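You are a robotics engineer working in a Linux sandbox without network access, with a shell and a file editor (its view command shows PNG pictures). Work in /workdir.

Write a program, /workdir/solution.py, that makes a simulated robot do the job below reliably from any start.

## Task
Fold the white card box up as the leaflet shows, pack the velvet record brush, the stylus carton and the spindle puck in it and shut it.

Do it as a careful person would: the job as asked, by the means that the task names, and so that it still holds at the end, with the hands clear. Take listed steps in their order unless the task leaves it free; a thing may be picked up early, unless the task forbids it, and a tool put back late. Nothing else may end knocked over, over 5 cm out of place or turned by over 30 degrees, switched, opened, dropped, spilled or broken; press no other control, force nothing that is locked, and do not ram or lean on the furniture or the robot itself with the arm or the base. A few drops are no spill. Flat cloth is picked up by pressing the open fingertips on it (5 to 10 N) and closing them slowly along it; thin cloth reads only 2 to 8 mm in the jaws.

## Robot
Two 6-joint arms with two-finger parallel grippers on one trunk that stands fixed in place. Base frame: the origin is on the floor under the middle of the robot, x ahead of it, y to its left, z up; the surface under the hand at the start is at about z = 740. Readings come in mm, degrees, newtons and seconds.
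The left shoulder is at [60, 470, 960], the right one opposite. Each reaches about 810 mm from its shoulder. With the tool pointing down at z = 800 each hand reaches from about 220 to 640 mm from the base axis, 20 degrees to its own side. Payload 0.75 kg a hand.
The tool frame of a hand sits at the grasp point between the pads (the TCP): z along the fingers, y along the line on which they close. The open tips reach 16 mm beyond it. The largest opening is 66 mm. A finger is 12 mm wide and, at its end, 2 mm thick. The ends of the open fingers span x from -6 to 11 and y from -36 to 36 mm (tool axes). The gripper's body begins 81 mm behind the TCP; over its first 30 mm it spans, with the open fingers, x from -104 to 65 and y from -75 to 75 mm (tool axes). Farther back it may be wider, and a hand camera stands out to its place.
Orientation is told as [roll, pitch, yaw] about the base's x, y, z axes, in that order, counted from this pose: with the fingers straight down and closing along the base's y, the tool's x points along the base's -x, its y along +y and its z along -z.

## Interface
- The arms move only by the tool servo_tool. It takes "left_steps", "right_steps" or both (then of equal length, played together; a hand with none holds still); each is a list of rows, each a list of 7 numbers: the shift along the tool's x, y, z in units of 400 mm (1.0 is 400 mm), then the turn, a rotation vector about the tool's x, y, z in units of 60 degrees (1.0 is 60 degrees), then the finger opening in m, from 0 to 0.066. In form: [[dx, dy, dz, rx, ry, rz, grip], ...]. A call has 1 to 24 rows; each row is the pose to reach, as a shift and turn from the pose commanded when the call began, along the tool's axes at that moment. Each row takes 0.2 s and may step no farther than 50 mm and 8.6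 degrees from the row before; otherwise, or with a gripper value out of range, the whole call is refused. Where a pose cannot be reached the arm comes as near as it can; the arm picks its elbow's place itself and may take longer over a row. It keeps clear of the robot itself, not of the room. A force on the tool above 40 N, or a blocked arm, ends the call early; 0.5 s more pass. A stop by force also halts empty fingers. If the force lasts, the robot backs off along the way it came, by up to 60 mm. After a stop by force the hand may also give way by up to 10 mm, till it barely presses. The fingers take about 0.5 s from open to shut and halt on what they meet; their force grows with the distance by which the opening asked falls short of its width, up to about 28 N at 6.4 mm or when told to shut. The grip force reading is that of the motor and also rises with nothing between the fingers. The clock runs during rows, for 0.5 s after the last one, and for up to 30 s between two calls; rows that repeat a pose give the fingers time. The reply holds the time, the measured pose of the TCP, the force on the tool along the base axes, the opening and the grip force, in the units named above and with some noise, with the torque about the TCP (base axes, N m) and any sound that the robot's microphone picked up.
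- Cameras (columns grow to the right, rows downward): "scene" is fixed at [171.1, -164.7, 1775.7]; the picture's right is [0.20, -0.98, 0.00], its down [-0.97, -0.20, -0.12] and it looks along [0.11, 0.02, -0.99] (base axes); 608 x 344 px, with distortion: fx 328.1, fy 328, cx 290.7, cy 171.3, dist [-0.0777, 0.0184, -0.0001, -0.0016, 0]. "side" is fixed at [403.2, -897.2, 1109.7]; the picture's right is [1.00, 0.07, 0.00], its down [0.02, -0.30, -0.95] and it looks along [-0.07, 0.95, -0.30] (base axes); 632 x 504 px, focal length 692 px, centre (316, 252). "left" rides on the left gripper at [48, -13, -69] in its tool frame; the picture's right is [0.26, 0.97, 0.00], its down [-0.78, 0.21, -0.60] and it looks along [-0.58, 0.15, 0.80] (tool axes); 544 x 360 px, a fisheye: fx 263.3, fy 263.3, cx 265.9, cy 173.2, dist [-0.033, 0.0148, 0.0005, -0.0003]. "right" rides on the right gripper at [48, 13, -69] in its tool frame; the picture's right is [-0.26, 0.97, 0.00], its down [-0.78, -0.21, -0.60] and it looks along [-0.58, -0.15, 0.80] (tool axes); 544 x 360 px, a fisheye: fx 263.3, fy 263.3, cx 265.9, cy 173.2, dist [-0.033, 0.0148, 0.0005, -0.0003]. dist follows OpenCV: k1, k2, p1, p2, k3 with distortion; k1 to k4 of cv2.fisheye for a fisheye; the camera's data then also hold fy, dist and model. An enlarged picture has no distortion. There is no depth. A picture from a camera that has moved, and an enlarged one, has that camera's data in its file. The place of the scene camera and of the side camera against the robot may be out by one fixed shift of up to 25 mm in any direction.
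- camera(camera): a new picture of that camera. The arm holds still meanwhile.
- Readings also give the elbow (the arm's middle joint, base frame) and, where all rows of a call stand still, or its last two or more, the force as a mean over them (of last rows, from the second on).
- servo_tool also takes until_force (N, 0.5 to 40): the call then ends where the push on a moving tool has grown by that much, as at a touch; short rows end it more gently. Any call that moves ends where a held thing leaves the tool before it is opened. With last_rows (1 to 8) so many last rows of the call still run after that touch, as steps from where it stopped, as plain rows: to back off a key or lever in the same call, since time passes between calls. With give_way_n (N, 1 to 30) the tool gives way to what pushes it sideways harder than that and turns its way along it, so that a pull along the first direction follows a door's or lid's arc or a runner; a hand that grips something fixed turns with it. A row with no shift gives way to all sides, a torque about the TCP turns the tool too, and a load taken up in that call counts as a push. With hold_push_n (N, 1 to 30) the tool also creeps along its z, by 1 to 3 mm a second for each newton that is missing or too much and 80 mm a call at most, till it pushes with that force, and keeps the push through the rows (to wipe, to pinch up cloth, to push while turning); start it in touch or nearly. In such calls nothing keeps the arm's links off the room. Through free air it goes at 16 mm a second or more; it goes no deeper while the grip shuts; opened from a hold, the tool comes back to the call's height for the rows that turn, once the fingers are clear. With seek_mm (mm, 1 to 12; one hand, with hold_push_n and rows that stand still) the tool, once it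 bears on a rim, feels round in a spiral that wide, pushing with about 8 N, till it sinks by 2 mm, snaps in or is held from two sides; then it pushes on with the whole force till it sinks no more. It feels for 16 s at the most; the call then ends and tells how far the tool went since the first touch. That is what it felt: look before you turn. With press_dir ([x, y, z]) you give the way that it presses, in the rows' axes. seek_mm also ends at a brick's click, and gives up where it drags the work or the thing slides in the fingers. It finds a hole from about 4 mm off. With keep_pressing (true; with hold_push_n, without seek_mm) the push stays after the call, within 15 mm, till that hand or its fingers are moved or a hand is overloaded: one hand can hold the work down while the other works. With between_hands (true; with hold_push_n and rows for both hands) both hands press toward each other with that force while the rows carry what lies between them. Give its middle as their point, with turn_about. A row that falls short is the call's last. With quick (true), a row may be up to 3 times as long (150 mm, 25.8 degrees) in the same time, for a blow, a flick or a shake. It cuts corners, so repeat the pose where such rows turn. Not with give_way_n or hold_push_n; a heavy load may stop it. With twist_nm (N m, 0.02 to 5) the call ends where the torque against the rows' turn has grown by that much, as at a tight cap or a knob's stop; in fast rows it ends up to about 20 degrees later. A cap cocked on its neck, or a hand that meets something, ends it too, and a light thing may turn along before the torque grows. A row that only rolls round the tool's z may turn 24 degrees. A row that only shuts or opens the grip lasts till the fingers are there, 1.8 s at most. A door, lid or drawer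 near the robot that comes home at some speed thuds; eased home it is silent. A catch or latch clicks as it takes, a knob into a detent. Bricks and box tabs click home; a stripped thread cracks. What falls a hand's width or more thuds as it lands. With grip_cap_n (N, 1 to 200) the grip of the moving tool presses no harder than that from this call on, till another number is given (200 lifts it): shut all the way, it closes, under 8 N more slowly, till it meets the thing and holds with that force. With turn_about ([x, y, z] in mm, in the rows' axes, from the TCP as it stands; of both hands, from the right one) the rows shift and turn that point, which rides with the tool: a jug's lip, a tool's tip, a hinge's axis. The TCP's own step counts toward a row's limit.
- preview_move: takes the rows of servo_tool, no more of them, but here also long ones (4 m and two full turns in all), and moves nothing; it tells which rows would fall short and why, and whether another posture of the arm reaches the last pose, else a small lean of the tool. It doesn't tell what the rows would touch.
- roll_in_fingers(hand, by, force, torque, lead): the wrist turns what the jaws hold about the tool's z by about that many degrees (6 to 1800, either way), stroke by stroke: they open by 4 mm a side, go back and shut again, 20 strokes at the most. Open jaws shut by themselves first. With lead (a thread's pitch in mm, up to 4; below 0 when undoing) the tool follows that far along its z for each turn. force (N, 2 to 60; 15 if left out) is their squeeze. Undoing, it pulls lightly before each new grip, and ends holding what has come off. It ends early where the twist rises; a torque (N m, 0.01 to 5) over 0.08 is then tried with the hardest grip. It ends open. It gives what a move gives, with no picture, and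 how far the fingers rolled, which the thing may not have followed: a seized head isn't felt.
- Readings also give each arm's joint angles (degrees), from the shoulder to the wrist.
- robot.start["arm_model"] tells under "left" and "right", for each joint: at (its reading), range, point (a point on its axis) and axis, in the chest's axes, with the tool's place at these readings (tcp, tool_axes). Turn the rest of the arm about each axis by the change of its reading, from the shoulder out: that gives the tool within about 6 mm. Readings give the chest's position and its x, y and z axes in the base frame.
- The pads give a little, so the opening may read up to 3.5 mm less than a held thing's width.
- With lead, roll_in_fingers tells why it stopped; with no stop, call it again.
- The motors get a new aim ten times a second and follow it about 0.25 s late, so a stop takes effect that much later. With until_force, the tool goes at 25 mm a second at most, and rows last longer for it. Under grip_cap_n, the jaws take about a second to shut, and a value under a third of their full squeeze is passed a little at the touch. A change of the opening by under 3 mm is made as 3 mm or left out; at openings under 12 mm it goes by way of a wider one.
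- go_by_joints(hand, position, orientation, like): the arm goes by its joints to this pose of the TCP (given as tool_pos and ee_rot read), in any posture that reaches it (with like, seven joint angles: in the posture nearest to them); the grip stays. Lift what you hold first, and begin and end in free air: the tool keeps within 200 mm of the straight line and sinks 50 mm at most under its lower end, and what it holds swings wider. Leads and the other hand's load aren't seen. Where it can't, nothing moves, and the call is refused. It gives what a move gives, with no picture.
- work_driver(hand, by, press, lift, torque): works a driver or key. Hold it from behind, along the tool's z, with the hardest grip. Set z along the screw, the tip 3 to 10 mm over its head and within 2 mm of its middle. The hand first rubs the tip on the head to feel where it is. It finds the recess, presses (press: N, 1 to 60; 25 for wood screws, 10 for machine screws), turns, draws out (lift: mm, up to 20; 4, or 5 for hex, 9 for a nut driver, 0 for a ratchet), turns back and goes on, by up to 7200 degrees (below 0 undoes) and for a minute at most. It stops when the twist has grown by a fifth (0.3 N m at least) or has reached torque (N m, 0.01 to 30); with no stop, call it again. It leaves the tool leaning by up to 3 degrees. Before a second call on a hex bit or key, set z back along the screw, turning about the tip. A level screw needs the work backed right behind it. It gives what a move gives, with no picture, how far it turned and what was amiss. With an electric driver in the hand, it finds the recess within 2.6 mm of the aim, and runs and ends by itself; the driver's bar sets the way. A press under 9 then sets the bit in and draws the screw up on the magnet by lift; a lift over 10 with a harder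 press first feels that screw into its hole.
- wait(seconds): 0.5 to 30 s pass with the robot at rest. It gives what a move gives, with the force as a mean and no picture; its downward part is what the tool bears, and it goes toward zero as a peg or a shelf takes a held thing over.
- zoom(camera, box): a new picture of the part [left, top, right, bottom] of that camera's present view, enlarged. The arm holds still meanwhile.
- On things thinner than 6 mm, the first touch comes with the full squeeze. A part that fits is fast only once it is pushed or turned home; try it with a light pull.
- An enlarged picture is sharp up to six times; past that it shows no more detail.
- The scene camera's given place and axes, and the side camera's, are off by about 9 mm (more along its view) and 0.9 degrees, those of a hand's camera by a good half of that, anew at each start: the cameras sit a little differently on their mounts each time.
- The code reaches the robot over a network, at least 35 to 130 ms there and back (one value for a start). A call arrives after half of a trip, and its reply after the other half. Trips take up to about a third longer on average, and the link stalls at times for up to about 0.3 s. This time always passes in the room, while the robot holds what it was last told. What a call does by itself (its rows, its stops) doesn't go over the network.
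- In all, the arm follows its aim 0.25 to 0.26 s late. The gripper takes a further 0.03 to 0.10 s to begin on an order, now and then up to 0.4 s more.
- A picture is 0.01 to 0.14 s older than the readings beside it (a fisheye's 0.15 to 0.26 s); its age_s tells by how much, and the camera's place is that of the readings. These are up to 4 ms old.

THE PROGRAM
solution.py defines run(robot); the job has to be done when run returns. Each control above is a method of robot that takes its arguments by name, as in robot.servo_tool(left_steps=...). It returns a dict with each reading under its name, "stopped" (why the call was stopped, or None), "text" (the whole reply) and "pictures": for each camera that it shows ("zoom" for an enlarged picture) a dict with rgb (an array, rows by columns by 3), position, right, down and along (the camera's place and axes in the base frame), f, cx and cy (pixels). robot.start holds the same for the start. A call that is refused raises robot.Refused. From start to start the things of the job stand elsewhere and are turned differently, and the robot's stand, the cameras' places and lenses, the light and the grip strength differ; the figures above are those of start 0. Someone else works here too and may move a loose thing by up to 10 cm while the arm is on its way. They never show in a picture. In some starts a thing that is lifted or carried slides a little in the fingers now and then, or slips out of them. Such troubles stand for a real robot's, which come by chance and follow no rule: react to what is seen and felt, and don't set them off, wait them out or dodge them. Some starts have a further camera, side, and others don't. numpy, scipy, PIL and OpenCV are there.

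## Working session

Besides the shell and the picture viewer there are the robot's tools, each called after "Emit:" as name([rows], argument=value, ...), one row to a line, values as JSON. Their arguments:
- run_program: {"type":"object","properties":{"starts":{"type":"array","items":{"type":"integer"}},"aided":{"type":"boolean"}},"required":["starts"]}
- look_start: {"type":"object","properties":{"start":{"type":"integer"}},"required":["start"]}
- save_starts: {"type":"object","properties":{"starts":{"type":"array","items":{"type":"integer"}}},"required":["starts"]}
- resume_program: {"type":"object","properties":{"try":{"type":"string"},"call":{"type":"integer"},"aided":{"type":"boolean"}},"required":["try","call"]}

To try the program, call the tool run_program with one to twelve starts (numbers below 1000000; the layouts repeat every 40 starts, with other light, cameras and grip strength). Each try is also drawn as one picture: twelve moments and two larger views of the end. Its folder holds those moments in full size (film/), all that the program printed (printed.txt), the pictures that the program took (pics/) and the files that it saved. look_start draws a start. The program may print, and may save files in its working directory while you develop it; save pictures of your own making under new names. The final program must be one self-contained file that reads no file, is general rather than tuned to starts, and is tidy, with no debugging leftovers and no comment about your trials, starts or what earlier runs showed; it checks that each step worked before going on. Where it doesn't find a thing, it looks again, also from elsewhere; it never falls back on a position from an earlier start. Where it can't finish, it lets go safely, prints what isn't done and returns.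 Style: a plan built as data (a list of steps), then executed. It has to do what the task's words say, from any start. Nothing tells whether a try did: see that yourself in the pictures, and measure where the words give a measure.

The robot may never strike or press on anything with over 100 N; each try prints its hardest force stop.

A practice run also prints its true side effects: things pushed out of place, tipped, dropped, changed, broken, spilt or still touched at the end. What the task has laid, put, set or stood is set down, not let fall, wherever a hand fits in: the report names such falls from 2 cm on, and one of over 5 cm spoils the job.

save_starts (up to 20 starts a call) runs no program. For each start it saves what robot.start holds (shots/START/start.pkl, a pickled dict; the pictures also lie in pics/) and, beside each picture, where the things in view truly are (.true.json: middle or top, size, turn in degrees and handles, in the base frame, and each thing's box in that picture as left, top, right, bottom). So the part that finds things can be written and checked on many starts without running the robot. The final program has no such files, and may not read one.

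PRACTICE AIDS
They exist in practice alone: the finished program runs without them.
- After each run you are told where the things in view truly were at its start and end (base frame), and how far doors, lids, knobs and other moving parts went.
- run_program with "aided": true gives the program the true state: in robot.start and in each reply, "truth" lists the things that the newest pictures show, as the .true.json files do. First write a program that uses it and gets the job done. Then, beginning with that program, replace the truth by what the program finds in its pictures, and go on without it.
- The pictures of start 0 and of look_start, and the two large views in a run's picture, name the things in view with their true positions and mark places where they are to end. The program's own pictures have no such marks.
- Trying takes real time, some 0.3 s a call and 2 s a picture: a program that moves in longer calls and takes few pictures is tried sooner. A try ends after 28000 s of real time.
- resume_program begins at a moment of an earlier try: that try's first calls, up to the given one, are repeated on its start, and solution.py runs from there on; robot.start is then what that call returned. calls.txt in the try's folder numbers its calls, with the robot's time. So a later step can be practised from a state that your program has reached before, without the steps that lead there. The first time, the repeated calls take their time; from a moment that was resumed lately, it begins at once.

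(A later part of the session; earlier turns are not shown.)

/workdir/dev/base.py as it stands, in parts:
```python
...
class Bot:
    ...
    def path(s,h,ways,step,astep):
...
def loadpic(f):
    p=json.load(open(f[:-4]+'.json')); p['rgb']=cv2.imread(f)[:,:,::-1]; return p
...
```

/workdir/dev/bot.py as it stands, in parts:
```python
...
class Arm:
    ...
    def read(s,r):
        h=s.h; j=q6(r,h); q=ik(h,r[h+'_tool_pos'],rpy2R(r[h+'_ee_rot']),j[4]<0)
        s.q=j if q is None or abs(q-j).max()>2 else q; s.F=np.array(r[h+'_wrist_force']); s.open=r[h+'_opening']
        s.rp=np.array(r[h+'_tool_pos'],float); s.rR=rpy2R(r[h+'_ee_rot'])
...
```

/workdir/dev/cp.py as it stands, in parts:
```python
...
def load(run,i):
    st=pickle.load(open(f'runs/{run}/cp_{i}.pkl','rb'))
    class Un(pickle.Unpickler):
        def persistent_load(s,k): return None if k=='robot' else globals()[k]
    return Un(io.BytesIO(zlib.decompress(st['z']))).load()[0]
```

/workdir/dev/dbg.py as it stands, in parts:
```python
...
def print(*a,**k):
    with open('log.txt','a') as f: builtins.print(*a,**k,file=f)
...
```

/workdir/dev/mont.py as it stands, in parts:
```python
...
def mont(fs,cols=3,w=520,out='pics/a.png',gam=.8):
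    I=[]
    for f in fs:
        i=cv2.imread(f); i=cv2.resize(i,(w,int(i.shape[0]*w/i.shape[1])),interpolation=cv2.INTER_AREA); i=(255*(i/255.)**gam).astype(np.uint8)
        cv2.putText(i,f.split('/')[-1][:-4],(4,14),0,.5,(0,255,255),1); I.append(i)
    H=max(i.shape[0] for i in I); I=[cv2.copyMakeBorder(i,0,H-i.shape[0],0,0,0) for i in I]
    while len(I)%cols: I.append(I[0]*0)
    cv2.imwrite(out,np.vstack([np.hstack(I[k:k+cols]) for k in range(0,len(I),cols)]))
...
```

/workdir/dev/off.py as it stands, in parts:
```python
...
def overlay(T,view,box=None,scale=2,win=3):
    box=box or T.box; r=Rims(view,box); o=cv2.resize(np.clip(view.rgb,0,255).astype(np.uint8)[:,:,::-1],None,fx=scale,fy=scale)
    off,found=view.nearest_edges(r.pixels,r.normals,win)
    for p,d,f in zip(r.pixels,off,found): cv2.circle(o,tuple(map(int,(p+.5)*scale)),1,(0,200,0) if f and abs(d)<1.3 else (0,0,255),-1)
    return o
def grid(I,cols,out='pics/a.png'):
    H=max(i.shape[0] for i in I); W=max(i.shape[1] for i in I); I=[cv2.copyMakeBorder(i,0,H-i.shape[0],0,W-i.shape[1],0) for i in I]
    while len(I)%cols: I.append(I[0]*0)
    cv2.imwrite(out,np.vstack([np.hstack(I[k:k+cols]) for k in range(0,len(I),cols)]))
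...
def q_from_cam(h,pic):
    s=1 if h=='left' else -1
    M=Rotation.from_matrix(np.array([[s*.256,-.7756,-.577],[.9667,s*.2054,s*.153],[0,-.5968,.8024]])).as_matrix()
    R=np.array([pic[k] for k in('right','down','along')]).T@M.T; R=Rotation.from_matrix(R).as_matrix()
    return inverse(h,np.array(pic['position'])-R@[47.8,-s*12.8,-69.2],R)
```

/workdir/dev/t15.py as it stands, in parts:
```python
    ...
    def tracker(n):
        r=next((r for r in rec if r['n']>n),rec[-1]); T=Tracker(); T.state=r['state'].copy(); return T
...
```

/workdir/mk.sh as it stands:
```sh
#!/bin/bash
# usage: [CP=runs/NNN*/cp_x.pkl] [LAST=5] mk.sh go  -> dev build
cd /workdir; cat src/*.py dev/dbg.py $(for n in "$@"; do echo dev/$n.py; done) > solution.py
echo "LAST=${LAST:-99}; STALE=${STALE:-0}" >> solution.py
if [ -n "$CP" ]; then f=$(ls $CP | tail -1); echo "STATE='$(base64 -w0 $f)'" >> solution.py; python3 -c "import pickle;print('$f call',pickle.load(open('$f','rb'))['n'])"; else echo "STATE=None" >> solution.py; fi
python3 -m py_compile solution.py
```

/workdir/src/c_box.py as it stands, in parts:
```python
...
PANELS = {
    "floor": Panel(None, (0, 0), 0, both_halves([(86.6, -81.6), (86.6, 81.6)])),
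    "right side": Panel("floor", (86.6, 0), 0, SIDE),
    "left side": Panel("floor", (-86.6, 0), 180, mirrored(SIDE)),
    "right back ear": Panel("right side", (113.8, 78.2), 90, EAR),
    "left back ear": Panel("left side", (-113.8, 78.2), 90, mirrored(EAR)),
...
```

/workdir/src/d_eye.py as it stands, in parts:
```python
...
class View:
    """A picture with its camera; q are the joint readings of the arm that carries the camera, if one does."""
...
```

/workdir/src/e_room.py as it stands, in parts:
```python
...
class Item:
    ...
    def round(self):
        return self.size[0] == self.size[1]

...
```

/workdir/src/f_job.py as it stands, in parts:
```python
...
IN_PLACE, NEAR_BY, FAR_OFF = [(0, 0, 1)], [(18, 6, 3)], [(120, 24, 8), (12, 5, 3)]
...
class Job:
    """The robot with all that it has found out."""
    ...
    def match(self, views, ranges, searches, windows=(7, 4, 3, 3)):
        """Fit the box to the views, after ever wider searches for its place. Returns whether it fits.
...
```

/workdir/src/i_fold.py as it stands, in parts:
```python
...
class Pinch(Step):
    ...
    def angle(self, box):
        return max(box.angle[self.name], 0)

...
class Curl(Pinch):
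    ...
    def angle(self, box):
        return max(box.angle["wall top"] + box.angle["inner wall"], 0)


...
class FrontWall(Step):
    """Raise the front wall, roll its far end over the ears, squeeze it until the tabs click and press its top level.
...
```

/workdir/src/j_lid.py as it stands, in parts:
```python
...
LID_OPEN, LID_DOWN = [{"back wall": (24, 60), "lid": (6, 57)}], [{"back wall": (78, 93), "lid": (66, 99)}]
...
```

```bash
cd /workdir && python3 - <<'E'
import sys; sys.path.insert(0,'dev')
from mont import mont
d='runs/102_start29/pics/'
mont([d+f'{n}_left.png' for n in (837,840,852,865,877,891)]+['runs/102_start20/pics/703_left.png','runs/102_start20/pics/714_left.png',d+'803_left.png'],3,544,gam=1)
E
sed -n 830,895p runs/102_start29/calls.txt | cut -c1-100; ls runs/102_start20/pics | grep png | tail -40 | tr '\n' ' '
```

```text
830 2027.1 s servo_tool
831 2027.2 s camera
832 2033.3 s servo_tool
833 2036.2 s servo_tool
834 2040.4 s servo_tool
835 2041.8 s servo_tool
836 2043.9 s servo_tool
837 2045.1 s servo_tool
838 2049.5 s servo_tool
839 2049.7 s camera
840 2051.6 s servo_tool
841 2051.7 s camera
842 2056.8 s servo_tool
843 2058.8 s servo_tool
844 2060.3 s servo_tool
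845 2061.7 s servo_tool
846 2063.1 s servo_tool
847 2064.6 s servo_tool
848 2066.4 s servo_tool
849 2068.2 s servo_tool
850 2070.1 s servo_tool
851 2071.3 s servo_tool
852 2072.8 s servo_tool
853 2073.8 s servo_tool
854 2075.4 s servo_tool
855 2077.7 s servo_tool
856 2082.7 s servo_tool
857 2087.1 s servo_tool
858 2087.3 s camera
859 2087.4 s camera
860 2095.1 s servo_tool
861 2100.2 s servo_tool
625_left.png 626_right.png 627_left.png 628_right.png 630_right.png 636_left.png 642_right.png 646_left.png 647_right.png 652_right.png 658_left.png 664_right.png 667_left.png 668_right.png 670_right.png 676_left.png 682_right.png 686_left.png 687_right.png 689_right.png 690_left.png 693_left.png 694_right.png 695_left.png 696_right.png 699_right.png 700_left.png 703_left.png 704_right.png 705_left.png 707_right.png 710_right.png 711_left.png 714_left.png 722_right.png 724_right.png 742_left.png 743_right.png 751_left.png 752_right.png 
```

View /workdir/pics/a.png

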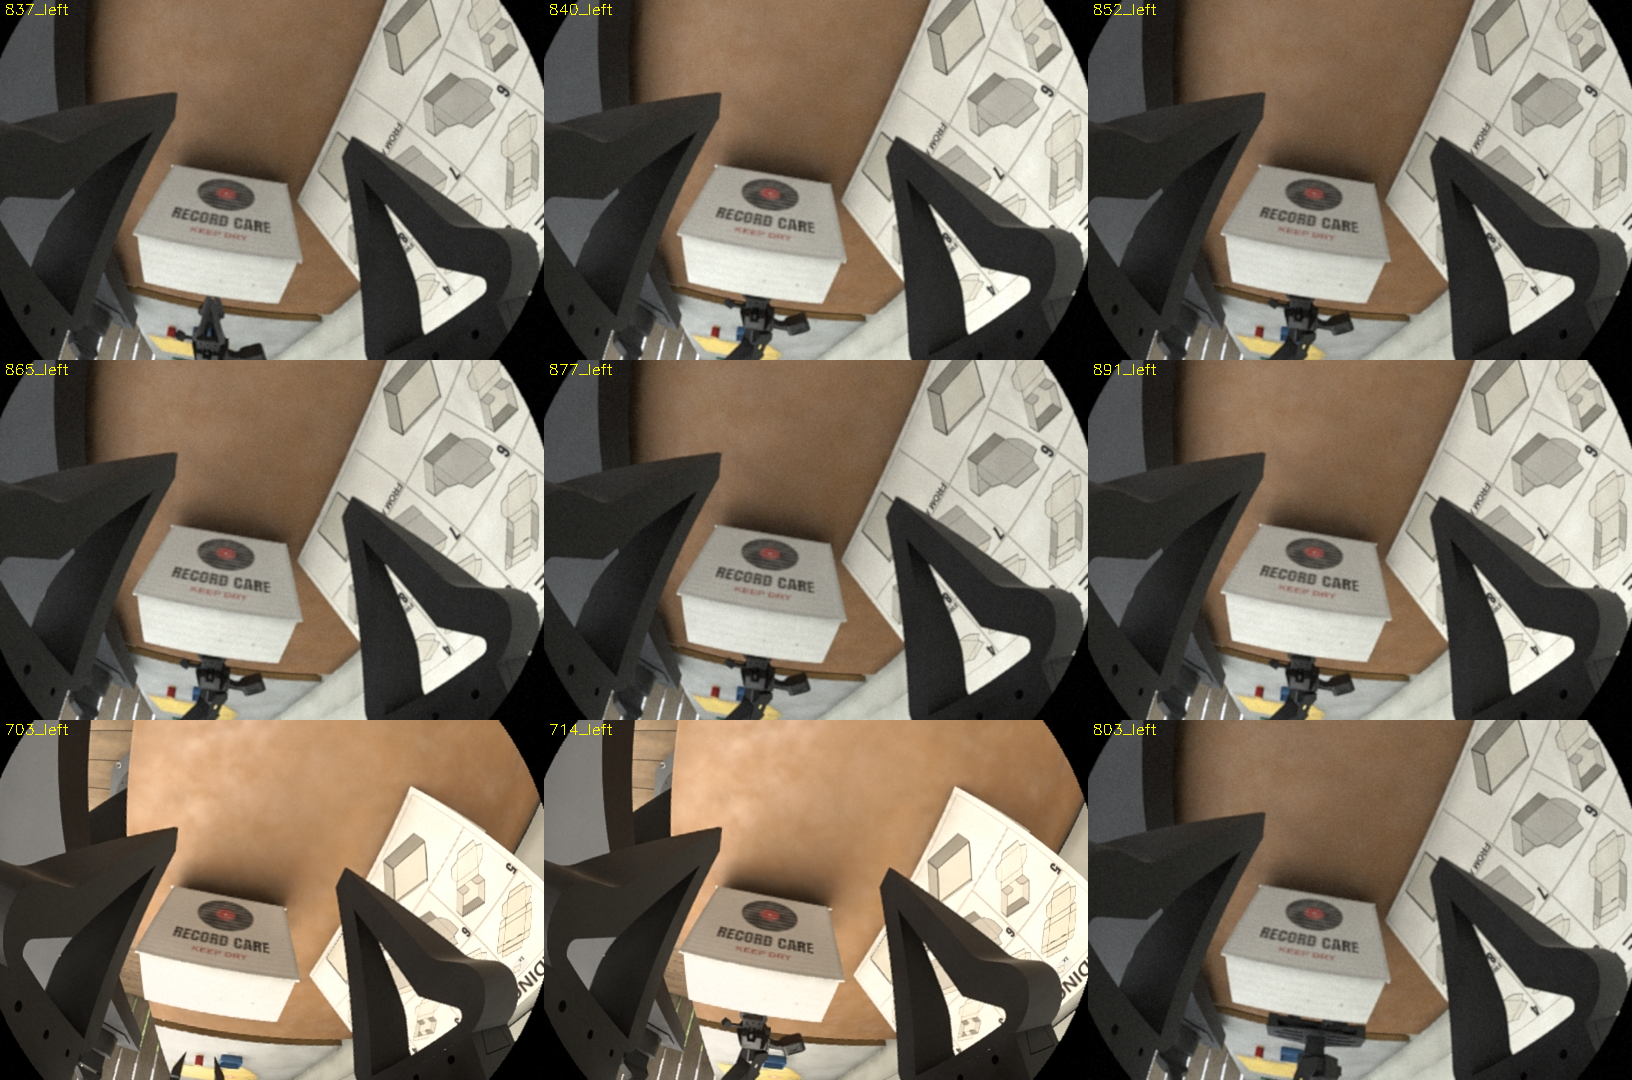

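```bash
cd /workdir && ./mk.sh go && cat dev/off.py && cat dev/sm.py && ls runs | tail -60 | tr '\n' ' '; df -h /workdir | tail -1
```

```text
# offline helpers
import glob,pickle,json,time,sys
for f in sorted(glob.glob('src/*.py')): exec(open(f).read())
np.set_printoptions(precision=2,suppress=True,linewidth=200)
def overlay(T,view,box=None,scale=2,win=3):
    box=box or T.box; r=Rims(view,box); o=cv2.resize(np.clip(view.rgb,0,255).astype(np.uint8)[:,:,::-1],None,fx=scale,fy=scale)
    off,found=view.nearest_edges(r.pixels,r.normals,win)
    for p,d,f in zip(r.pixels,off,found): cv2.circle(o,tuple(map(int,(p+.5)*scale)),1,(0,200,0) if f and abs(d)<1.3 else (0,0,255),-1)
    return o
def grid(I,cols,out='pics/a.png'):
    H=max(i.shape[0] for i in I); W=max(i.shape[1] for i in I); I=[cv2.copyMakeBorder(i,0,H-i.shape[0],0,W-i.shape[1],0) for i in I]
    while len(I)%cols: I.append(I[0]*0)
    cv2.imwrite(out,np.vstack([np.hstack(I[k:k+cols]) for k in range(0,len(I),cols)]))
def qof(r,h): return Arm(h,r).q
def loadpic(f):
    d=json.load(open(f+'.json')); d=d.get('camera',d) if isinstance(d.get('camera'),dict) else d
    d['rgb']=cv2.imread(f+'.png')[:,:,::-1].copy(); return d
def q_from_cam(h,pic):
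    s=1 if h=='left' else -1
    M=Rotation.from_matrix(np.array([[s*.256,-.7756,-.577],[.9667,s*.2054,s*.153],[0,-.5968,.8024]])).as_matrix()
    R=np.array([pic[k] for k in('right','down','along')]).T@M.T; R=Rotation.from_matrix(R).as_matrix()
    return inverse(h,np.array(pic['position'])-R@[47.8,-s*12.8,-69.2],R)
# compact per-step summary: python3 dev/sm.py RUNPREFIX [from [to]]
import sys,re,glob
KEY={4:['RS'],5:['LS'],6:['RFE'],7:['LFE'],8:['RBE'],9:['LBE'],10:['IW','WT'],11:['FW'],12:['RW'],13:['LW'],14:['FL'],15:['BW','LID'],19:['BW','LID']}
a=int(sys.argv[2]) if len(sys.argv)>2 else 0; b=int(sys.argv[3]) if len(sys.argv)>3 else 99
for d in sorted(glob.glob('runs/'+sys.argv[1]+'*')):
    print('=====',d); step=-1; out={}; T={}
    for l in open(d+'/log.txt'):
        m=re.match(r'#### (\d+) .*call (\d+)',l)
        if m: step=int(m[1]); out[step]=[f'{step}@{m[2]}']; peak={}; continue
        o=out.setdefault(step,[])
        if l.startswith('  '):
            for k,v in re.findall(r'(\w+)=(-?[\d.]+)(?= |$)',l): T[k]=float(v); peak[k]=max(peak.get(k,-99),float(v))
            m=re.search(r'box=\((.*?)\)',l)
            if m:
                T['box']=m[1]
                if abs(int(m[1].split(',')[-1]))>3: o.append('TILT'+m[1].split(',')[-1])
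        elif l.startswith('*'):
            m=re.search(r'(ok|FAIL) (\d+)/(\d+)',l)
            if m[1]=='FAIL': o.append(f'<{l.split()[1]} FAIL {m[2]}/{m[3]}>')
            elif int(m[2])<.76*int(m[3]): o.append(f'<{l.split()[1]} weak {m[2]}/{m[3]}>')
            ks=[k for k in KEY.get(step,[]) if k in peak]
            if ks: o.append('/'.join(f'{peak[k]:.0f}' for k in ks)+'>'+'/'.join(f'{T[k]:.0f}' for k in ks))
            for k,v,e in re.findall(r'(\w+)=(-?\d+)\(([-+]\d+)',l):
                if k in KEY.get(step,[]) and abs(int(e))>3 and k not in('WT','IW'): o.append(f'[{k}est{v}]')
            peak={}
        elif l.startswith('> slide'): o.append('slide')
        elif l.startswith('> grip'): o.append('g:'+re.sub(r' +',',',re.search(r'(brush|carton|puck) \S+ \S+ \S+',l)[0]))
        elif l.startswith('+'):
            if 'not seen' in l: o.append('unseen:'+l.split()[4]+l.split()[3])
        elif l.startswith('!!'): o.append('slip' if 'left the tool' in l else 'click' if 'click' in l else '!!'+l[3:90].strip())
        elif l.startswith('#### ALL'):
            t=eval(l[l.index('{'):]); o.append('DONE '+' '.join(f'{k}={t[k]:.0f}' for k in ('BW','LID','FL','RW','LW','RS','LS'))+' '+str(t['box']))
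        else: o.append('{'+re.sub(r'^While trying to [^:]*: ','',l.strip())[:110]+'}')
    print(' | '.join(' '.join(o) for s,o in out.items() if a<=s<=b and len(o)>1))
086_start44 086_start49 086_start52 089_start49 089_start52 089_start58 089_start80 089_start81 089_start85 089_start89 089_start95 090_start95 091_start49 092_start95 093_start120 093_start121 093_start122 093_start123 093_start124 093_start125 093_start126 093_start127 093_start128 093_start129 094_start130 094_start131 094_start132 094_start133 094_start134 094_start135 094_start136 094_start137 094_start138 094_start139 095_start137 096_start131 097_start160 097_start162 097_start164 097_start166 097_start168 097_start169 097_start172 097_start173 097_start176 097_start178 098_start169 099_start166 100_start127 101_start162 102_start20 102_start21 102_start22 102_start23 102_start24 102_start25 102_start26 102_start27 102_start28 102_start29 /dev/vda        252G  4.2G   78G   6% /
```

Emit:
run_program(starts=[29,20,25], aided=true)

```text
start 29: the program ran to its end; ended at 1744 s after 740 calls; force stops 0; side effects: none; picture: runs/103_start29/film.png
truly, at the start (base frame, mm): white card box middle [283.0, 120.0, 741.0], turned 31.0 degrees; velvet record brush middle [570.0, -174.0, 750.0], turned 24.0 degrees; white card box inside top [283.0, 122.0, 743.0], turned 31.0 degrees; stylus carton middle [525.0, 2.0, 749.0], turned -111.0 degrees; spindle puck middle [261.0, -122.0, 748.0], turned -180.0 degrees; white card box right side middle [380.0, 179.0, 741.0], turned to -0.0 degrees (shut 90.0, open 0.0); white card box left front ear middle [242.0, -30.0, 741.0], turned to -0.0 degrees (shut 90.0, open 0.0); white card box back wall middle [228.0, 213.0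, 741.0], turned to -0.0 degrees (shut 90.0, open 0.0); white card box right back ear middle [325.0, 271.0, 741.0], turned to 0.0 degrees (shut 90.0, open 0.0); white card box front wall middle [339.0, 28.0, 741.0], turned to -0.0 degrees (shut 90.0, open 0.0); white card box right front ear middle [436.0, 86.0, 741.0], turned to -0.0 degrees (shut 90.0, open 0.0); white card box inner wall middle [370.0, -23.0, 741.0], turned to -0.0 degrees (shut 90.0, open 0.0); white card box wall top middle [355.0, 2.0, 741.0], turned to -0.0 degrees (shut 90.0, open 0.0); white card box left side middle [186.0, 62.0, 741.0], turned to 0.0 degrees (shut 90.0, open 0.0); white card box left back ear middle [131.0, 154.0, 741.0], turned to 0.0 degrees (shut 90.0, open 0.0); white card box lid middle [175.0, 301.0, 741.0], turned to -0.0 degrees (shut 90.0, open 0.0)
truly, at the end (base frame, mm): white card box middle [415.0, -8.0, 741.0], turned 2.0 degrees; velvet record brush middle [396.0, 10.0, 753.0], turned 2.0 degrees; white card box inside top [415.0, -6.0, 743.0], turned 2.0 degrees; stylus carton middle [383.0, -43.0, 752.0], turned 92.0 degrees; spindle puck middle [445.0, -42.0, 751.0], turned 89.0 degrees; box leaflet middle [633.0, 271.0, 873.0], turned -92.0 degrees; patching spool middle [296.0, -740.0, 767.0], turned -90.0 degrees; notions tin middle [426.0, -720.0, 757.0], turned -90.0 degrees; white card box wall top middle [417.0, -87.0, 794.0], turned to 90.8 degrees (shut 90.0, open 0.0); white card box left front ear middle [360.0, -88.0, 768.0], turned to 89.6 degrees (shut 90.0, open 0.0); white card box front wall middle [417.0, -90.0, 768.0], turned to 89.5 degrees (shut 90.0, open 0.0); white card box lid flap middle [417.0, -78.0, 777.0], turned to 88.7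 degrees (shut 90.0, open 0.0); white card box inner wall middle [417.0, -83.0, 768.0], turned to 88.4 degrees (shut 90.0, open 0.0); white card box left back ear middle [355.0, 68.0, 768.0], turned to 89.5 degrees (shut 90.0, open 0.0); white card box back wall middle [412.0, 75.0, 768.0], turned to 87.5 degrees (shut 90.0, open 0.0); white card box right front ear middle [474.0, -85.0, 768.0], turned to 89.6 degrees (shut 90.0, open 0.0)
truly, parts that move: white card box right side turns from 90 (shut) to 0 (open) degrees: -0 at the start, -0 to 157.6 on the way, 90.4 at the end; white card box left front ear turns from 90 (shut) to 0 (open) degrees: -0 at the start, -57.2 to 160.2 on the way, 89.6 at the end; white card box back wall turns from 90 (shut) to 0 (open) degrees: -0 at the start, -0.2 to 90.6 on the way, 87.5 at the end; white card box right back ear turns from 90 (shut) to 0 (open) degrees: 0 at the start, -69.6 to 170 on the way, 89.5 at the end; white card box front wall turns from 90 (shut) to 0 (open) degrees: -0 at the start, -0.1 to 90.6 on the way, 89.5 at the end; white card box right front ear turns from 90 (shut) to 0 (open) degrees: -0 at the start, -69.6 to 158.5 on the way, 89.6 at the end; white card box inner wall turns from 90 (shut) to 0 (open) degrees: -0 at the start, -0 to 110.1 on the way, 88.4 at the end; white card box wall top turns from 90 (shut) to 0 (open) degrees: -0 at the start, -0.1 to 98.4 on the way, 90.8 at the end

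start 20: the program ran to its end; ended at 1564 s after 689 calls; force stops 0; side effects: none; picture: runs/103_start20/film.png
truly, at the start (base frame, mm): white card box middle [445.0, 145.0, 741.0], turned -2.0 degrees; velvet record brush middle [305.0, -191.0, 750.0], turned -33.0 degrees; white card box inside top [445.0, 147.0, 743.0], turned -2.0 degrees; stylus carton middle [635.0, -193.0, 749.0], turned 128.0 degrees; spindle puck middle [470.0, -167.0, 748.0], turned 143.0 degrees; white card box left front ear middle [327.0, 43.0, 741.0], turned to -0.0 degrees (shut 90.0, open 0.0); white card box left side middle [332.0, 150.0, 741.0], turned to -0.0 degrees (shut 90.0, open 0.0); white card box inner wall middle [438.0, -22.0, 741.0], turned to -0.0 degrees (shut 90.0, open 0.0); white card box front wall middle [440.0, 37.0, 741.0], turned to -0.0 degrees (shut 90.0, open 0.0); white card box wall top middle [439.0, 7.0, 741.0], turned to -0.0 degrees (shut 90.0, open 0.0); white card box left back ear middle [336.0, 257.0, 741.0], turned to 0.0 degrees (shut 90.0, open 0.0); white card box back wall middle [449.0, 253.0, 741.0], turned to -0.0 degrees (shut 90.0, open 0.0); white card box right front ear middle [553.0, 33.0, 741.0], turned to -0.0 degrees (shut 90.0, open 0.0); white card box right side middle [558.0, 141.0, 741.0], turned to -0.0 degrees (shut 90.0, open 0.0); white card box right back ear middle [562.0, 248.0, 741.0], turned to 0.0 degrees (shut 90.0, open 0.0); white card box left lid wing middle [351.0, 364.0, 741.0], turned to 0.0 degrees (shut 90.0, open 0.0)
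truly, at the end (base frame, mm): white card box middle [398.0, 0.0, 741.0], turned -3.0 degrees; velvet record brush middle [377.0, 17.0, 753.0], turned -3.0 degrees; white card box inside top [398.0, 2.0, 743.0], turned -3.0 degrees; stylus carton middle [362.0, -34.0, 752.0], turned -93.0 degrees; spindle puck middle [423.0, -36.0, 751.0], turned -127.0 degrees; white card box wall top middle [394.0, -78.0, 795.0], turned to 89.9 degrees (shut 90.0, open 0.0); white card box left back ear middle [346.0, 82.0, 768.0], turned to 89.5 degrees (shut 90.0, open 0.0); white card box back wall middle [403.0, 83.0, 768.0], turned to 87.5 degrees (shut 90.0, open 0.0); white card box front wall middle [394.0, -82.0, 768.0], turned to 89.5 degrees (shut 90.0, open 0.0); white card box left front ear middle [337.0, -75.0, 768.0], turned to 89.6 degrees (shut 90.0, open 0.0); patching spool middle [396.0, -790.0, 767.0], turned -90.0 degrees; white card box lid flap middle [394.0, -70.0, 776.0], turned to 88.3 degrees (shut 90.0, open 0.0); white card box inner wall middle [394.0, -75.0, 768.0], turned to 89.3 degrees (shut 90.0, open 0.0); white card box right front ear middle [451.0, -81.0, 768.0], turned to 89.6 degrees (shut 90.0, open 0.0); white card box right back ear middle [460.0, 75.0, 768.0], turned to 89.5 degrees (shut 90.0, open 0.0)
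truly, parts that move: white card box left front ear turns from 90 (shut) to 0 (open) degrees: -0 at the start, -66.2 to 162.2 on the way, 89.6 at the end; white card box left side turns from 90 (shut) to 0 (open) degrees: -0 at the start, -0 to 156.9 on the way, 90 at the end; white card box inner wall turns from 90 (shut) to 0 (open) degrees: -0 at the start, -0 to 112.6 on the way, 89.3 at the end; white card box front wall turns from 90 (shut) to 0 (open) degrees: -0 at the start, -0.1 to 90.5 on the way, 89.5 at the end; white card box wall top turns from 90 (shut) to 0 (open) degrees: -0 at the start, -0.1 to 98.1 on the way, 89.9 at the end; white card box left back ear turns from 90 (shut) to 0 (open) degrees: 0 at the start, -66.2 to 167.2 on the way, 89.5 at the end; white card box back wall turns from 90 (shut) to 0 (open) degrees: -0 at the start, -0.2 to 90.5 on the way, 87.5 at the end; white card box right front ear turns from 90 (shut) to 0 (open) degrees: -0 at the start, -69 to 160 on the way, 89.6 at the end

start 25: the program ran to its end; ended at 1644 s after 722 calls; force stops 0; side effects: none; picture: runs/103_start25/film.png
truly, at the start (base frame, mm): white card box middle [375.0, 171.0, 741.0], turned 18.0 degrees; velvet record brush middle [256.0, -79.0, 750.0], turned 127.0 degrees; white card box inside top [374.0, 172.0, 743.0], turned 18.0 degrees; stylus carton middle [494.0, -119.0, 749.0], turned 35.0 degrees; spindle puck middle [401.0, -109.0, 748.0], turned 46.0 degrees; white card box front wall middle [409.0, 68.0, 741.0], turned to -0.0 degrees (shut 90.0, open 0.0); white card box right side middle [482.0, 206.0, 741.0], turned to -0.0 degrees (shut 90.0, open 0.0); white card box wall top middle [418.0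, 39.0, 741.0], turned to -0.0 degrees (shut 90.0, open 0.0); white card box left side middle [267.0, 135.0, 741.0], turned to -0.0 degrees (shut 90.0, open 0.0); white card box back wall middle [341.0, 273.0, 741.0], turned to -0.0 degrees (shut 90.0, open 0.0); white card box right front ear middle [516.0, 104.0, 741.0], turned to -0.0 degrees (shut 90.0, open 0.0); white card box inner wall middle [427.0, 11.0, 741.0], turned to -0.0 degrees (shut 90.0, open 0.0); white card box left front ear middle [301.0, 33.0, 741.0], turned to -0.0 degrees (shut 90.0, open 0.0); white card box right back ear middle [448.0, 308.0, 741.0], turned to 0.0 degrees (shut 90.0, open 0.0); white card box left back ear middle [234.0, 237.0, 741.0], turned to 0.0 degrees (shut 90.0, open 0.0); white card box lid middle [309.0, 371.0, 741.0], turned to 0.0 degrees (shut 90.0, open 0.0)
truly, at the end (base frame, mm): white card box middle [405.0, -9.0, 741.0], turned -2.0 degrees; velvet record brush middle [387.0, 10.0, 753.0], turned 179.0 degrees; white card box inside top [405.0, -7.0, 743.0], turned -2.0 degrees; stylus carton middle [373.0, -41.0, 752.0], turned -92.0 degrees; spindle puck middle [433.0, -44.0, 751.0], turned -45.0 degrees; patching spool middle [296.0, -740.0, 767.0], turned -90.0 degrees; notions tin middle [426.0, -720.0, 757.0], turned -90.0 degrees; white card box wall top middle [403.0, -87.0, 795.0], turned to 89.5 degrees (shut 90.0, open 0.0); white card box left front ear middle [346.0, -86.0, 768.0], turned to 89.6 degrees (shut 90.0, open 0.0); white card box front wall middle [403.0, -91.0, 768.0], turned to 89.5 degrees (shut 90.0, open 0.0); white card box inner wall middle [403.0, -84.0, 768.0], turned to 89.8 degrees (shut 90.0, open 0.0); white card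 box lid flap middle [403.0, -79.0, 772.0], turned to 87.4 degrees (shut 90.0, open 0.0); white card box left back ear middle [351.0, 71.0, 768.0], turned to 89.5 degrees (shut 90.0, open 0.0); white card box right front ear middle [460.0, -89.0, 768.0], turned to 89.6 degrees (shut 90.0, open 0.0); white card box back wall middle [408.0, 74.0, 768.0], turned to 87.6 degrees (shut 90.0, open 0.0)
truly, parts that move: white card box front wall turns from 90 (shut) to 0 (open) degrees: -0 at the start, -0.1 to 90.6 on the way, 89.5 at the end; white card box right side turns from 90 (shut) to 0 (open) degrees: -0 at the start, -0 to 158.7 on the way, 90.2 at the end; white card box wall top turns from 90 (shut) to 0 (open) degrees: -0 at the start, -0.1 to 97.9 on the way, 89.5 at the end; white card box left side turns from 90 (shut) to 0 (open) degrees: -0 at the start, -0 to 153.4 on the way, 90.3 at the end; white card box back wall turns from 90 (shut) to 0 (open) degrees: -0 at the start, -1.5 to 90.5 on the way, 87.6 at the end; white card box right front ear turns from 90 (shut) to 0 (open) degrees: -0 at the start, -71 to 161.3 on the way, 89.6 at the end; white card box inner wall turns from 90 (shut) to 0 (open) degrees: -0 at the start, -0 to 110.1 on the way, 89.8 at the end; white card box left front ear turns from 90 (shut) to 0 (open) degrees: -0 at the start, -54.2 to 161.3 on the way, 89.6 at the end
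```

```bash
cd /workdir && python3 dev/sm.py 103; for s in 29 20 25; do echo == $s; sed -n '/#### 15/,$p' runs/103_start$s/log.txt | grep -E '^(\*|While|####)' | cut -c1-170; done
```

```text
===== runs/103_start20
3@60 g:brush,0,0,0 g:carton,90,0,-24 g:puck,0,0,0 | 4@110 slide 37>13 65>31 97>50 138>73 slip 157>93 | 5@189 37>14 66>32 94>47 137>70 148>90 slip slip 156>92 | 6@263 slide 96>47 160>88 | 7@303 94>47 162>90 | 8@326 93>46 167>93 | 9@351 92>45 167>93 | 10@374 25/9>6/-0 33/8>11/0 | 11@398 90>46 slip slip click 90>90 | 12@441 39>18 153>91 | 13@469 slide 44>18 81>41 154>92 | 14@523 44>18 82>39 107>54 | 15@558 40>14 90/65>44/36 [LIDest32] | 16@587 g:brush,180,0,0 | 17@605 g:carton,0,0,0 | 18@625 g:puck,0,0,0 | 19@646 <653 weak 177/234> 90/61>90/61 67>67 88/91>88/91 DONE BW=88 LID=91 FL=88 RW=91 LW=91 RS=90 LS=90 (398, 0, 741, -3, 0)
===== runs/103_start25
3@57 g:carton,0,0,0 g:puck,0,0,0 g:brush,0,0,24 | 4@106 slide 10>10 63>29 slip 94>49 137>71 144>89 158>95 | 5@198 slide 36>12 64>29 slip 92>49 137>71 150>91 | 6@273 g:carton,0,0,0 slide 96>47 161>89 | 7@327 93>46 161>90 | 8@350 92>45 170>94 | 9@373 93>46 167>93 | 10@396 25/10>6/0 33/8>11/0 | 11@420 90>46 click 90>90 | 12@465 39>16 82>40 158>94 | 13@502 slide 41>16 81>40 156>94 | 14@555 43>17 81>41 106>53 | 15@588 -1>-1 36>12 [BWest2] [LIDest8] 90/67>41/35 | 16@616 g:brush,0,0,0 | 17@635 g:carton,0,0,0 | 18@653 g:puck,0,0,0 | 19@672 90/60>88/60 90/65>90/65 89/89>87/89 92>92 DONE BW=88 LID=92 FL=87 RW=94 LW=93 RS=90 LS=90 (405, -9, 741, -2, 0)
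===== runs/103_start29
3@53 g:brush,0,0,-8 g:puck,0,0,16 g:carton,0,0,-32 unseen:cartonr unseen:cartonr unseen:cartonr unseen:cartonr | 4@130 slide 35>12 62>30 93>48 137>71 155>93 | 5@206 slide 39>14 66>31 94>47 138>72 154>92 | 6@280 slide 94>46 158>88 | 7@319 99>49 160>89 | 8@342 slide 96>47 170>94 | 9@376 g:carton,0,0,0 slide 96>47 169>94 | 10@426 24/11>6/0 32/9>11/0 | 11@451 90>45 slip click 90>90 | 12@491 42>17 80>39 158>94 | 13@528 slide 44>18 80>40 158>94 | 14@582 43>17 82>40 111>57 | 15@615 40>14 91/70>43/35 | 16@644 g:brush,180,0,0 | 17@662 g:carton,0,0,0 | 18@680 g:puck,0,0,0 | 19@697 91/62>87/62 89/67>89/67 90/91>87/91 DONE BW=88 LID=91 FL=89 RW=94 LW=94 RS=90 LS=90 (415, -8, 741, 2, 0)
== 29
#### 15 fold the back wall and the lid up call 615 t=1441.3
* 619 look:1187<approach:1259 r+l ok 360/395 at [411.1   2.1   3.6] d[-0.9  2.1 -0.4] WT=87(+4~0.2) IW=92(-4~0.2)
* 622 look:1187<do:2193 l ok 228/259 at [410.4   1.7   3.6] d[-1.6  1.7 -0.4] WT=87(+4~0.2) IW=92(-4~0.2)
* 631 look:1187<do:2197 l ok 197/222 at [410.9   0.4   3.2] d[-2.1  1.4  0.2] WT=87(+4~0.2) IW=92(-4~0.2) BW=-0(+0~1.8) LID=15(-0~2.3)
* 644 look:1187<do:2209 l+r ok 207/237 at [413.1  -1.5   2.4] d[-1.9  1.5  0.4] WT=87(+4~0.2) IW=92(-4~0.2) BW=43(+0~1.3) LID=36(-0~1.8)
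#### 16 pack the velvet record brush call 644 t=1525.7
* 648 look:1187<do:2248 l+r ok 205/231 at [413.   -1.5   2.4] d[-2.   1.5  0.4] WT=87(+4~0.2) IW=92(-4~0.2)
* 656 move_item:1542<do:2253 l ok 53/63 at [411.8  -1.2   2. ] d[-3.2  1.8 -0. ] WT=87(+4~0.2) IW=92(-4~0.2)
#### 17 pack the stylus carton call 662 t=1566.1
* 666 look:1187<do:2248 l+r ok 198/229 at [413.   -1.8   2.4] d[-2.   1.2  0.4] WT=87(+4~0.2) IW=92(-4~0.2)
* 674 move_item:1542<do:2253 l ok 53/64 at [412.7  -1.7   2.2] d[-2.3  1.3  0.2] WT=87(+4~0.2) IW=92(-4~0.2)
#### 18 pack the spindle puck call 680 t=1603.6
* 684 look:1187<do:2248 l+r ok 200/226 at [413.   -1.8   2.3] d[-2.   1.2  0.3] WT=87(+4~0.2) IW=92(-4~0.2)
* 691 move_item:1542<do:2253 l ok 56/63 at [413.   -1.2   2.4] d[-2.   1.8  0.4] WT=87(+4~0.2) IW=92(-4~0.2)
#### 19 shut the lid call 697 t=1640.6
* 701 look:1187<do:2292 l+r ok 197/230 at [412.9  -1.6   2.4] d[-2.1  1.4  0.4] WT=87(+4~0.2) IW=92(-4~0.2)
* 705 look:1187<approach:1259 r+l ok 215/236 at [413.9  -1.2   2.6] d[-1.1  1.8  0.6] WT=87(+4~0.2) IW=92(-4~0.2)
* 708 look:1187<bring_over:2308 l ok 57/65 at [411.5  -1.    1.8] d[-3.5  2.  -0.2] WT=87(+4~0.2) IW=92(-4~0.2)
* 716 look:1187<bring_over:2325 r ok 139/152 at [413.7  -5.1   1.7] d[-1.3  1.9 -0.3] WT=87(+4~0.2) IW=92(-4~0.2) LID=61(+1~2.1)
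* 718 look:1187<tuck:2341 r ok 142/159 at [413.5  -6.    1.9] d[-1.5  1.  -0.1] WT=87(+4~0.2) IW=92(-4~0.2) LID=66(+1~1.3) FL=59(-2~1.6)
* 736 look:1187<do:2297 l+r ok 467/469 at [412.9  -6.5   1.9] d[-2.1  1.5 -0.1] RBE=94(-5~3.2) LBE=94(-5~3.4) WT=87(+4~0.2) IW=92(-4~0.2) BW=89(-1~1.0) LID=89(+2~0.9) FL=
#### ALL DONE  {'box': (415, -8, 741, 2, 0), 'brush': (396, 10, 753, 2, 0), 'carton': (383, -43, 752, 92, 0), 'puck': (445, -42, 751, 89, 0), 'RS': 90.4, 'LFE': 89.6, 'BW
== 20
#### 15 fold the back wall and the lid up call 558 t=1265.6
* 562 look:1187<approach:1259 r+l ok 345/400 at [399.5   8.2  -1.3] d[2.5 2.2 0.7] WT=87(+3~0.2) IW=93(-3~0.2)
* 566 look:1187<do:2193 l ok 226/269 at [398.9   8.   -1.2] d[1.9 2.  0.8] WT=87(+3~0.2) IW=93(-3~0.2)
* 574 look:1187<do:2197 l ok 195/234 at [398.9   6.8  -1.1] d[1.9 1.8 0.9] WT=87(+3~0.2) IW=93(-3~0.2) BW=3(-3~1.8) LID=11(+3~2.3)
* 587 look:1187<do:2209 l+r ok 246/253 at [399.8   5.5  -2. ] d[1.8 2.5 1. ] WT=87(+3~0.2) IW=93(-3~0.2) BW=47(-2~1.5) LID=32(+4~2.1)
#### 16 pack the velvet record brush call 587 t=1347.8
* 591 look:1187<do:2248 l+r ok 246/255 at [399.9   5.6  -2. ] d[1.9 2.6 1. ] WT=87(+3~0.2) IW=93(-3~0.2)
* 599 move_item:1542<do:2253 l ok 83/85 at [398.7   5.6  -2.4] d[0.7 2.6 0.6] WT=87(+3~0.2) IW=93(-3~0.2)
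#### 17 pack the stylus carton call 605 t=1387.5
* 610 look:1187<do:2248 l+r ok 240/253 at [399.7   5.3  -2. ] d[1.7 2.3 1. ] WT=87(+3~0.2) IW=93(-3~0.2)
* 619 move_item:1542<do:2253 l ok 87/88 at [398.5   5.1  -2.4] d[0.5 2.1 0.6] WT=87(+3~0.2) IW=93(-3~0.2)
#### 18 pack the spindle puck call 625 t=1427.3
* 629 look:1187<do:2248 l+r ok 238/253 at [399.9   5.5  -2. ] d[1.9 2.5 1. ] WT=87(+3~0.2) IW=93(-3~0.2)
* 640 move_item:1542<do:2253 l ok 88/89 at [399.4   4.9  -2.1] d[1.4 1.9 0.9] WT=87(+3~0.2) IW=93(-3~0.2)
#### 19 shut the lid call 646 t=1465.7
* 650 look:1187<do:2292 l+r ok 233/251 at [399.8   5.4  -2. ] d[1.8 2.4 1. ] WT=87(+3~0.2) IW=93(-3~0.2)
* 653 look:1187<approach:1259 r+l ok 177/234 at [400.    5.2  -2.1] d[2.  2.2 0.9] WT=87(+3~0.2) IW=93(-3~0.2)
* 657 look:1187<bring_over:2308 l ok 88/89 at [399.6   5.   -2.1] d[1.6 2.  0.9] WT=87(+3~0.2) IW=93(-3~0.2)
* 665 look:1187<bring_over:2325 r ok 162/164 at [400.7   2.8  -2.3] d[1.7 1.8 0.7] WT=87(+3~0.2) IW=93(-3~0.2) LID=61(-0~1.9)
* 667 look:1187<tuck:2341 r ok 162/171 at [400.7   2.6  -2.4] d[1.7 1.6 0.6] WT=87(+3~0.2) IW=93(-3~0.2) LID=66(+1~1.6)
* 685 look:1187<do:2297 l+r ok 487/511 at [399.9   2.1  -2.6] d[1.9 2.1 0.4] RBE=93(-4~3.4) LBE=94(-4~3.5) WT=87(+3~0.2) IW=93(-3~0.2) BW=90(-2~1.0) LID=88(+3~0.9) FL=55(
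#### ALL DONE  {'box': (398, 0, 741, -3, 0), 'brush': (377, 17, 753, -3, 0), 'carton': (362, -34, 752, -93, 0), 'puck': (423, -36, 751, -127, 0), 'LFE': 89.6, 'LS': 90.0,
== 25
#### 15 fold the back wall and the lid up call 588 t=1324.6
* 592 look:1187<approach:1259 r+l ok 357/386 at [401.4   5.7   1.1] d[-0.6  0.7  0.1] WT=87(+2~0.2) IW=93(-3~0.2)
* 595 look:1187<do:2193 l ok 234/262 at [401.3   5.6   1.1] d[-0.7  0.6  0.1] WT=87(+2~0.2) IW=93(-3~0.2)
* 603 look:1187<do:2197 l ok 201/230 at [401.5   1.2   0.5] d[-1.5 -0.8  0.5] WT=87(+2~0.2) IW=93(-3~0.2) BW=2(-4~1.9) LID=8(+4~2.4)
* 616 look:1187<do:2209 l+r ok 199/207 at [404.   -1.9  -0.9] d[-1.   0.1  0.1] WT=87(+2~0.2) IW=93(-3~0.2) BW=41(-0~1.4) LID=34(+0~1.9)
#### 16 pack the velvet record brush call 616 t=1405.4
* 620 look:1187<do:2248 l+r ok 203/208 at [403.9  -2.3  -0.8] d[-1.1 -0.3  0.2] WT=87(+2~0.2) IW=93(-3~0.2)
* 629 move_item:1542<do:2253 l ok 63/64 at [403.4  -2.   -0.9] d[-1.6  0.   0.1] WT=87(+2~0.2) IW=93(-3~0.2)
#### 17 pack the stylus carton call 635 t=1450.0
* 639 look:1187<do:2248 l+r ok 199/205 at [403.9  -2.1  -0.8] d[-1.1 -0.1  0.2] WT=87(+2~0.2) IW=93(-3~0.2)
* 647 move_item:1542<do:2253 l ok 58/60 at [403.4  -2.1  -0.9] d[-1.6 -0.1  0.1] WT=87(+2~0.2) IW=93(-3~0.2)
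#### 18 pack the spindle puck call 653 t=1486.3
* 657 look:1187<do:2248 l+r ok 197/205 at [403.9  -2.1  -0.8] d[-1.1 -0.1  0.2] WT=87(+2~0.2) IW=93(-3~0.2)
* 666 move_item:1542<do:2253 l ok 61/65 at [403.4  -2.2  -1. ] d[-1.6 -0.2  0. ] WT=87(+2~0.2) IW=93(-3~0.2)
#### 19 shut the lid call 672 t=1524.6
* 676 look:1187<do:2292 l+r ok 197/206 at [403.9  -2.5  -0.9] d[-1.1 -0.5  0.1] WT=87(+2~0.2) IW=93(-3~0.2)
* 679 look:1187<approach:1259 r+l ok 189/208 at [403.8  -1.7  -0.9] d[-1.2  0.3  0.1] WT=87(+2~0.2) IW=93(-3~0.2)
* 682 look:1187<bring_over:2308 l ok 61/65 at [403.6  -1.6  -1. ] d[-1.4  1.4  0. ] WT=87(+3~0.2) IW=93(-3~0.2)
* 690 look:1187<bring_over:2325 r ok 146/148 at [404.5  -7.6  -1.1] d[-0.5 -0.6 -0.1] WT=87(+2~0.2) IW=93(-3~0.2) LID=60(-0~1.8)
* 692 look:1187<tuck:2341 r ok 139/139 at [404.7  -8.4  -1.2] d[-0.3 -0.4 -0.2] WT=87(+2~0.2) IW=93(-3~0.2) LID=66(-1~1.5)
* 710 look:1187<do:2297 l+r ok 458/459 at [404.7  -9.7  -1.3] d[-0.3 -0.7  0.7] RBE=95(-5~3.2) LBE=94(-4~3.7) WT=87(+2~0.2) IW=93(-3~0.2) BW=87(+1~1.1) LID=90(-0~0.9) FL=
* 718 look:1187<do:2302 l+r ok 380/382 at [404.5  -9.5  -1.2] d[-0.5 -0.5  0.8] RBE=95(-5~3.5) LBE=94(-4~4.0) WT=87(+2~0.2) IW=92(-3~0.2) BW=90(-3~0.9) LID=90(+3~1.1) FL=
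#### ALL DONE  {'box': (405, -9, 741, -2, 0), 'brush': (387, 10, 753, 179, 0), 'carton': (373, -41, 752, -92, 0), 'puck': (433, -44, 751, -45, 0), 'FW': 89.5, 'RS': 90.2,
```

```bash
cd /workdir && cat > dev/t30.py <<'E'
import sys; sys.argv=sys.argv[:1]
exec(open('dev/rp.py').read())
def V(run,n):
    h=n.split('_')[1]; p=loadpic(f'runs/{run}/pics/{n}'); return View(h,p,q_from_cam(h,p))
I=[]
for s,call,seq in (('29',701,['843_left 844_right','848_right 849_left','852_left','857_left 858_right','860_right 861_left','865_left','870_left 871_right','877_left','882_left 883_right','891_left']),('20',650,['686_left 687_right','689_right 690_left','693_left 694_right','695_left 696_right','699_right 700_left','703_left 704_right','705_left 707_right','710_right 711_left','714_left'])):
    r=[r for r in pickle.load(open(f'runs/103_start{s}/rec.pkl','rb')) if r['n']==call][0]
    job=Job(R); job.tracker.state=r['state'].copy(); job.tracker.doubt=r['doubt'].copy(); job.locked.update(FrontWall.HOME)
    for k,names in enumerate(seq):
        vs=[V('102_start'+s,n) for n in names.split()]
        ok=job.match(vs,LID_OPEN if k==0 else (),[NEAR_BY]); T,p,f=LAST; b=T.box
        print(s,names,ok,f.sum(),len(f),b.place,[round(b.angle[n]) for n in('back wall','lid','flap')],{n:f'{f[p==n].sum()}/{(p==n).sum()}' for n in PANELS if (p==n).sum()-f[p==n].sum()>3})
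        if not ok: I+=[overlay(T,v,scale=1) for v in vs]
grid(I[:9],3)
E
python3 dev/t30.py
```

```text
29 843_left 844_right True 186 234 [413.38  -2.39   2.88] [50, 26, 60] {'left side': '20/25', 'lid': '17/33', 'left wing': '26/40', 'flap': '33/43'}
29 848_right 849_left True 212 258 [414.76  -1.49   2.94] [46, 33, 58] {'lid': '32/54', 'right wing': '23/27', 'flap': '66/79'}
29 852_left False 59 90 [413.65  -1.53   2.67] [45, 34, 58] {'lid': '13/29', 'flap': '44/59'}
29 857_left 858_right True 210 258 [413.81  -2.04   2.74] [45, 34, 58] {'lid': '15/33', 'left wing': '29/43', 'flap': '47/60'}
29 860_right 861_left True 213 256 [414.59  -1.67   2.9 ] [44, 35, 57] {'lid': '33/52', 'right wing': '21/27', 'flap': '67/80'}
29 865_left False 61 89 [414.37  -1.99   2.91] [44, 35, 57] {'lid': '14/29', 'flap': '45/58'}
29 870_left 871_right True 207 255 [413.76  -2.45   2.7 ] [44, 35, 57] {'left side': '20/25', 'lid': '17/31', 'left wing': '26/42', 'flap': '50/60'}
29 877_left False 62 89 [414.06  -2.44   2.79] [44, 35, 57] {'lid': '13/29', 'flap': '47/58'}
29 882_left 883_right True 216 256 [413.78  -2.5    2.77] [44, 35, 56] {'left side': '18/25', 'lid': '16/31', 'left wing': '34/43', 'flap': '53/60'}
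29 891_left True 63 84 [414.46  -0.38   2.91] [44, 35, 57] {'lid': '17/31', 'flap': '44/51'}
20 686_left 687_right True 206 229 [405.21   2.69   1.13] [42, 36, 55] {'left side': '9/25'}
20 689_right 690_left True 153 216 [405.44   2.02   1.09] [42, 36, 56] {'right back ear': '14/27', 'lid': '30/52', 'right wing': '14/21', 'flap': '37/54'}
20 693_left 694_right True 209 233 [405.23   2.48   1.12] [42, 36, 56] {'left side': '9/25'}
20 695_left 696_right True 189 210 [405.22   2.62   1.12] [42, 36, 56] {'left side': '12/25'}
20 699_right 700_left True 154 219 [405.49   2.1    1.12] [42, 36, 56] {'right back ear': '15/27', 'lid': '29/52', 'right wing': '12/20', 'flap': '38/56'}
20 703_left 704_right True 211 231 [405.21   2.51   1.12] [42, 36, 56] {'left side': '11/25'}
20 705_left 707_right True 185 207 [405.29   2.55   1.12] [42, 36, 56] {'left side': '10/25'}
20 710_right 711_left True 163 222 [405.43   2.18   1.07] [42, 36, 56] {'right back ear': '16/27', 'lid': '32/53', 'right wing': '14/21', 'flap': '38/55'}
20 714_left True 66 67 [404.91   2.27   0.99] [42, 36, 56] {}
```

View /workdir/pics/a.png

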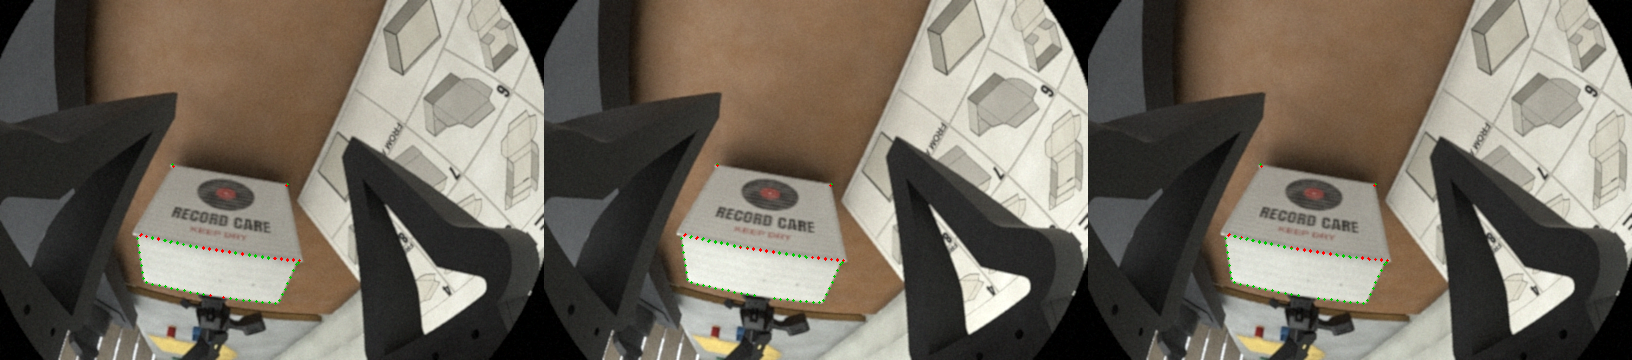

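```bash
cd /workdir && sed -i 's/if not ok: I+=\[overlay(T,v,scale=1) for v in vs\]/if names in ("699_right 700_left","860_right 861_left","870_left 871_right"): I+=[overlay(T,v,scale=2)[:,150:950] for v in vs if v.camera=="right"]/; s/grid(I\[:9\],3)/grid(I[:9],3)/' dev/t30.py && python3 dev/t30.py >/dev/null
```

```text
(no output)
```

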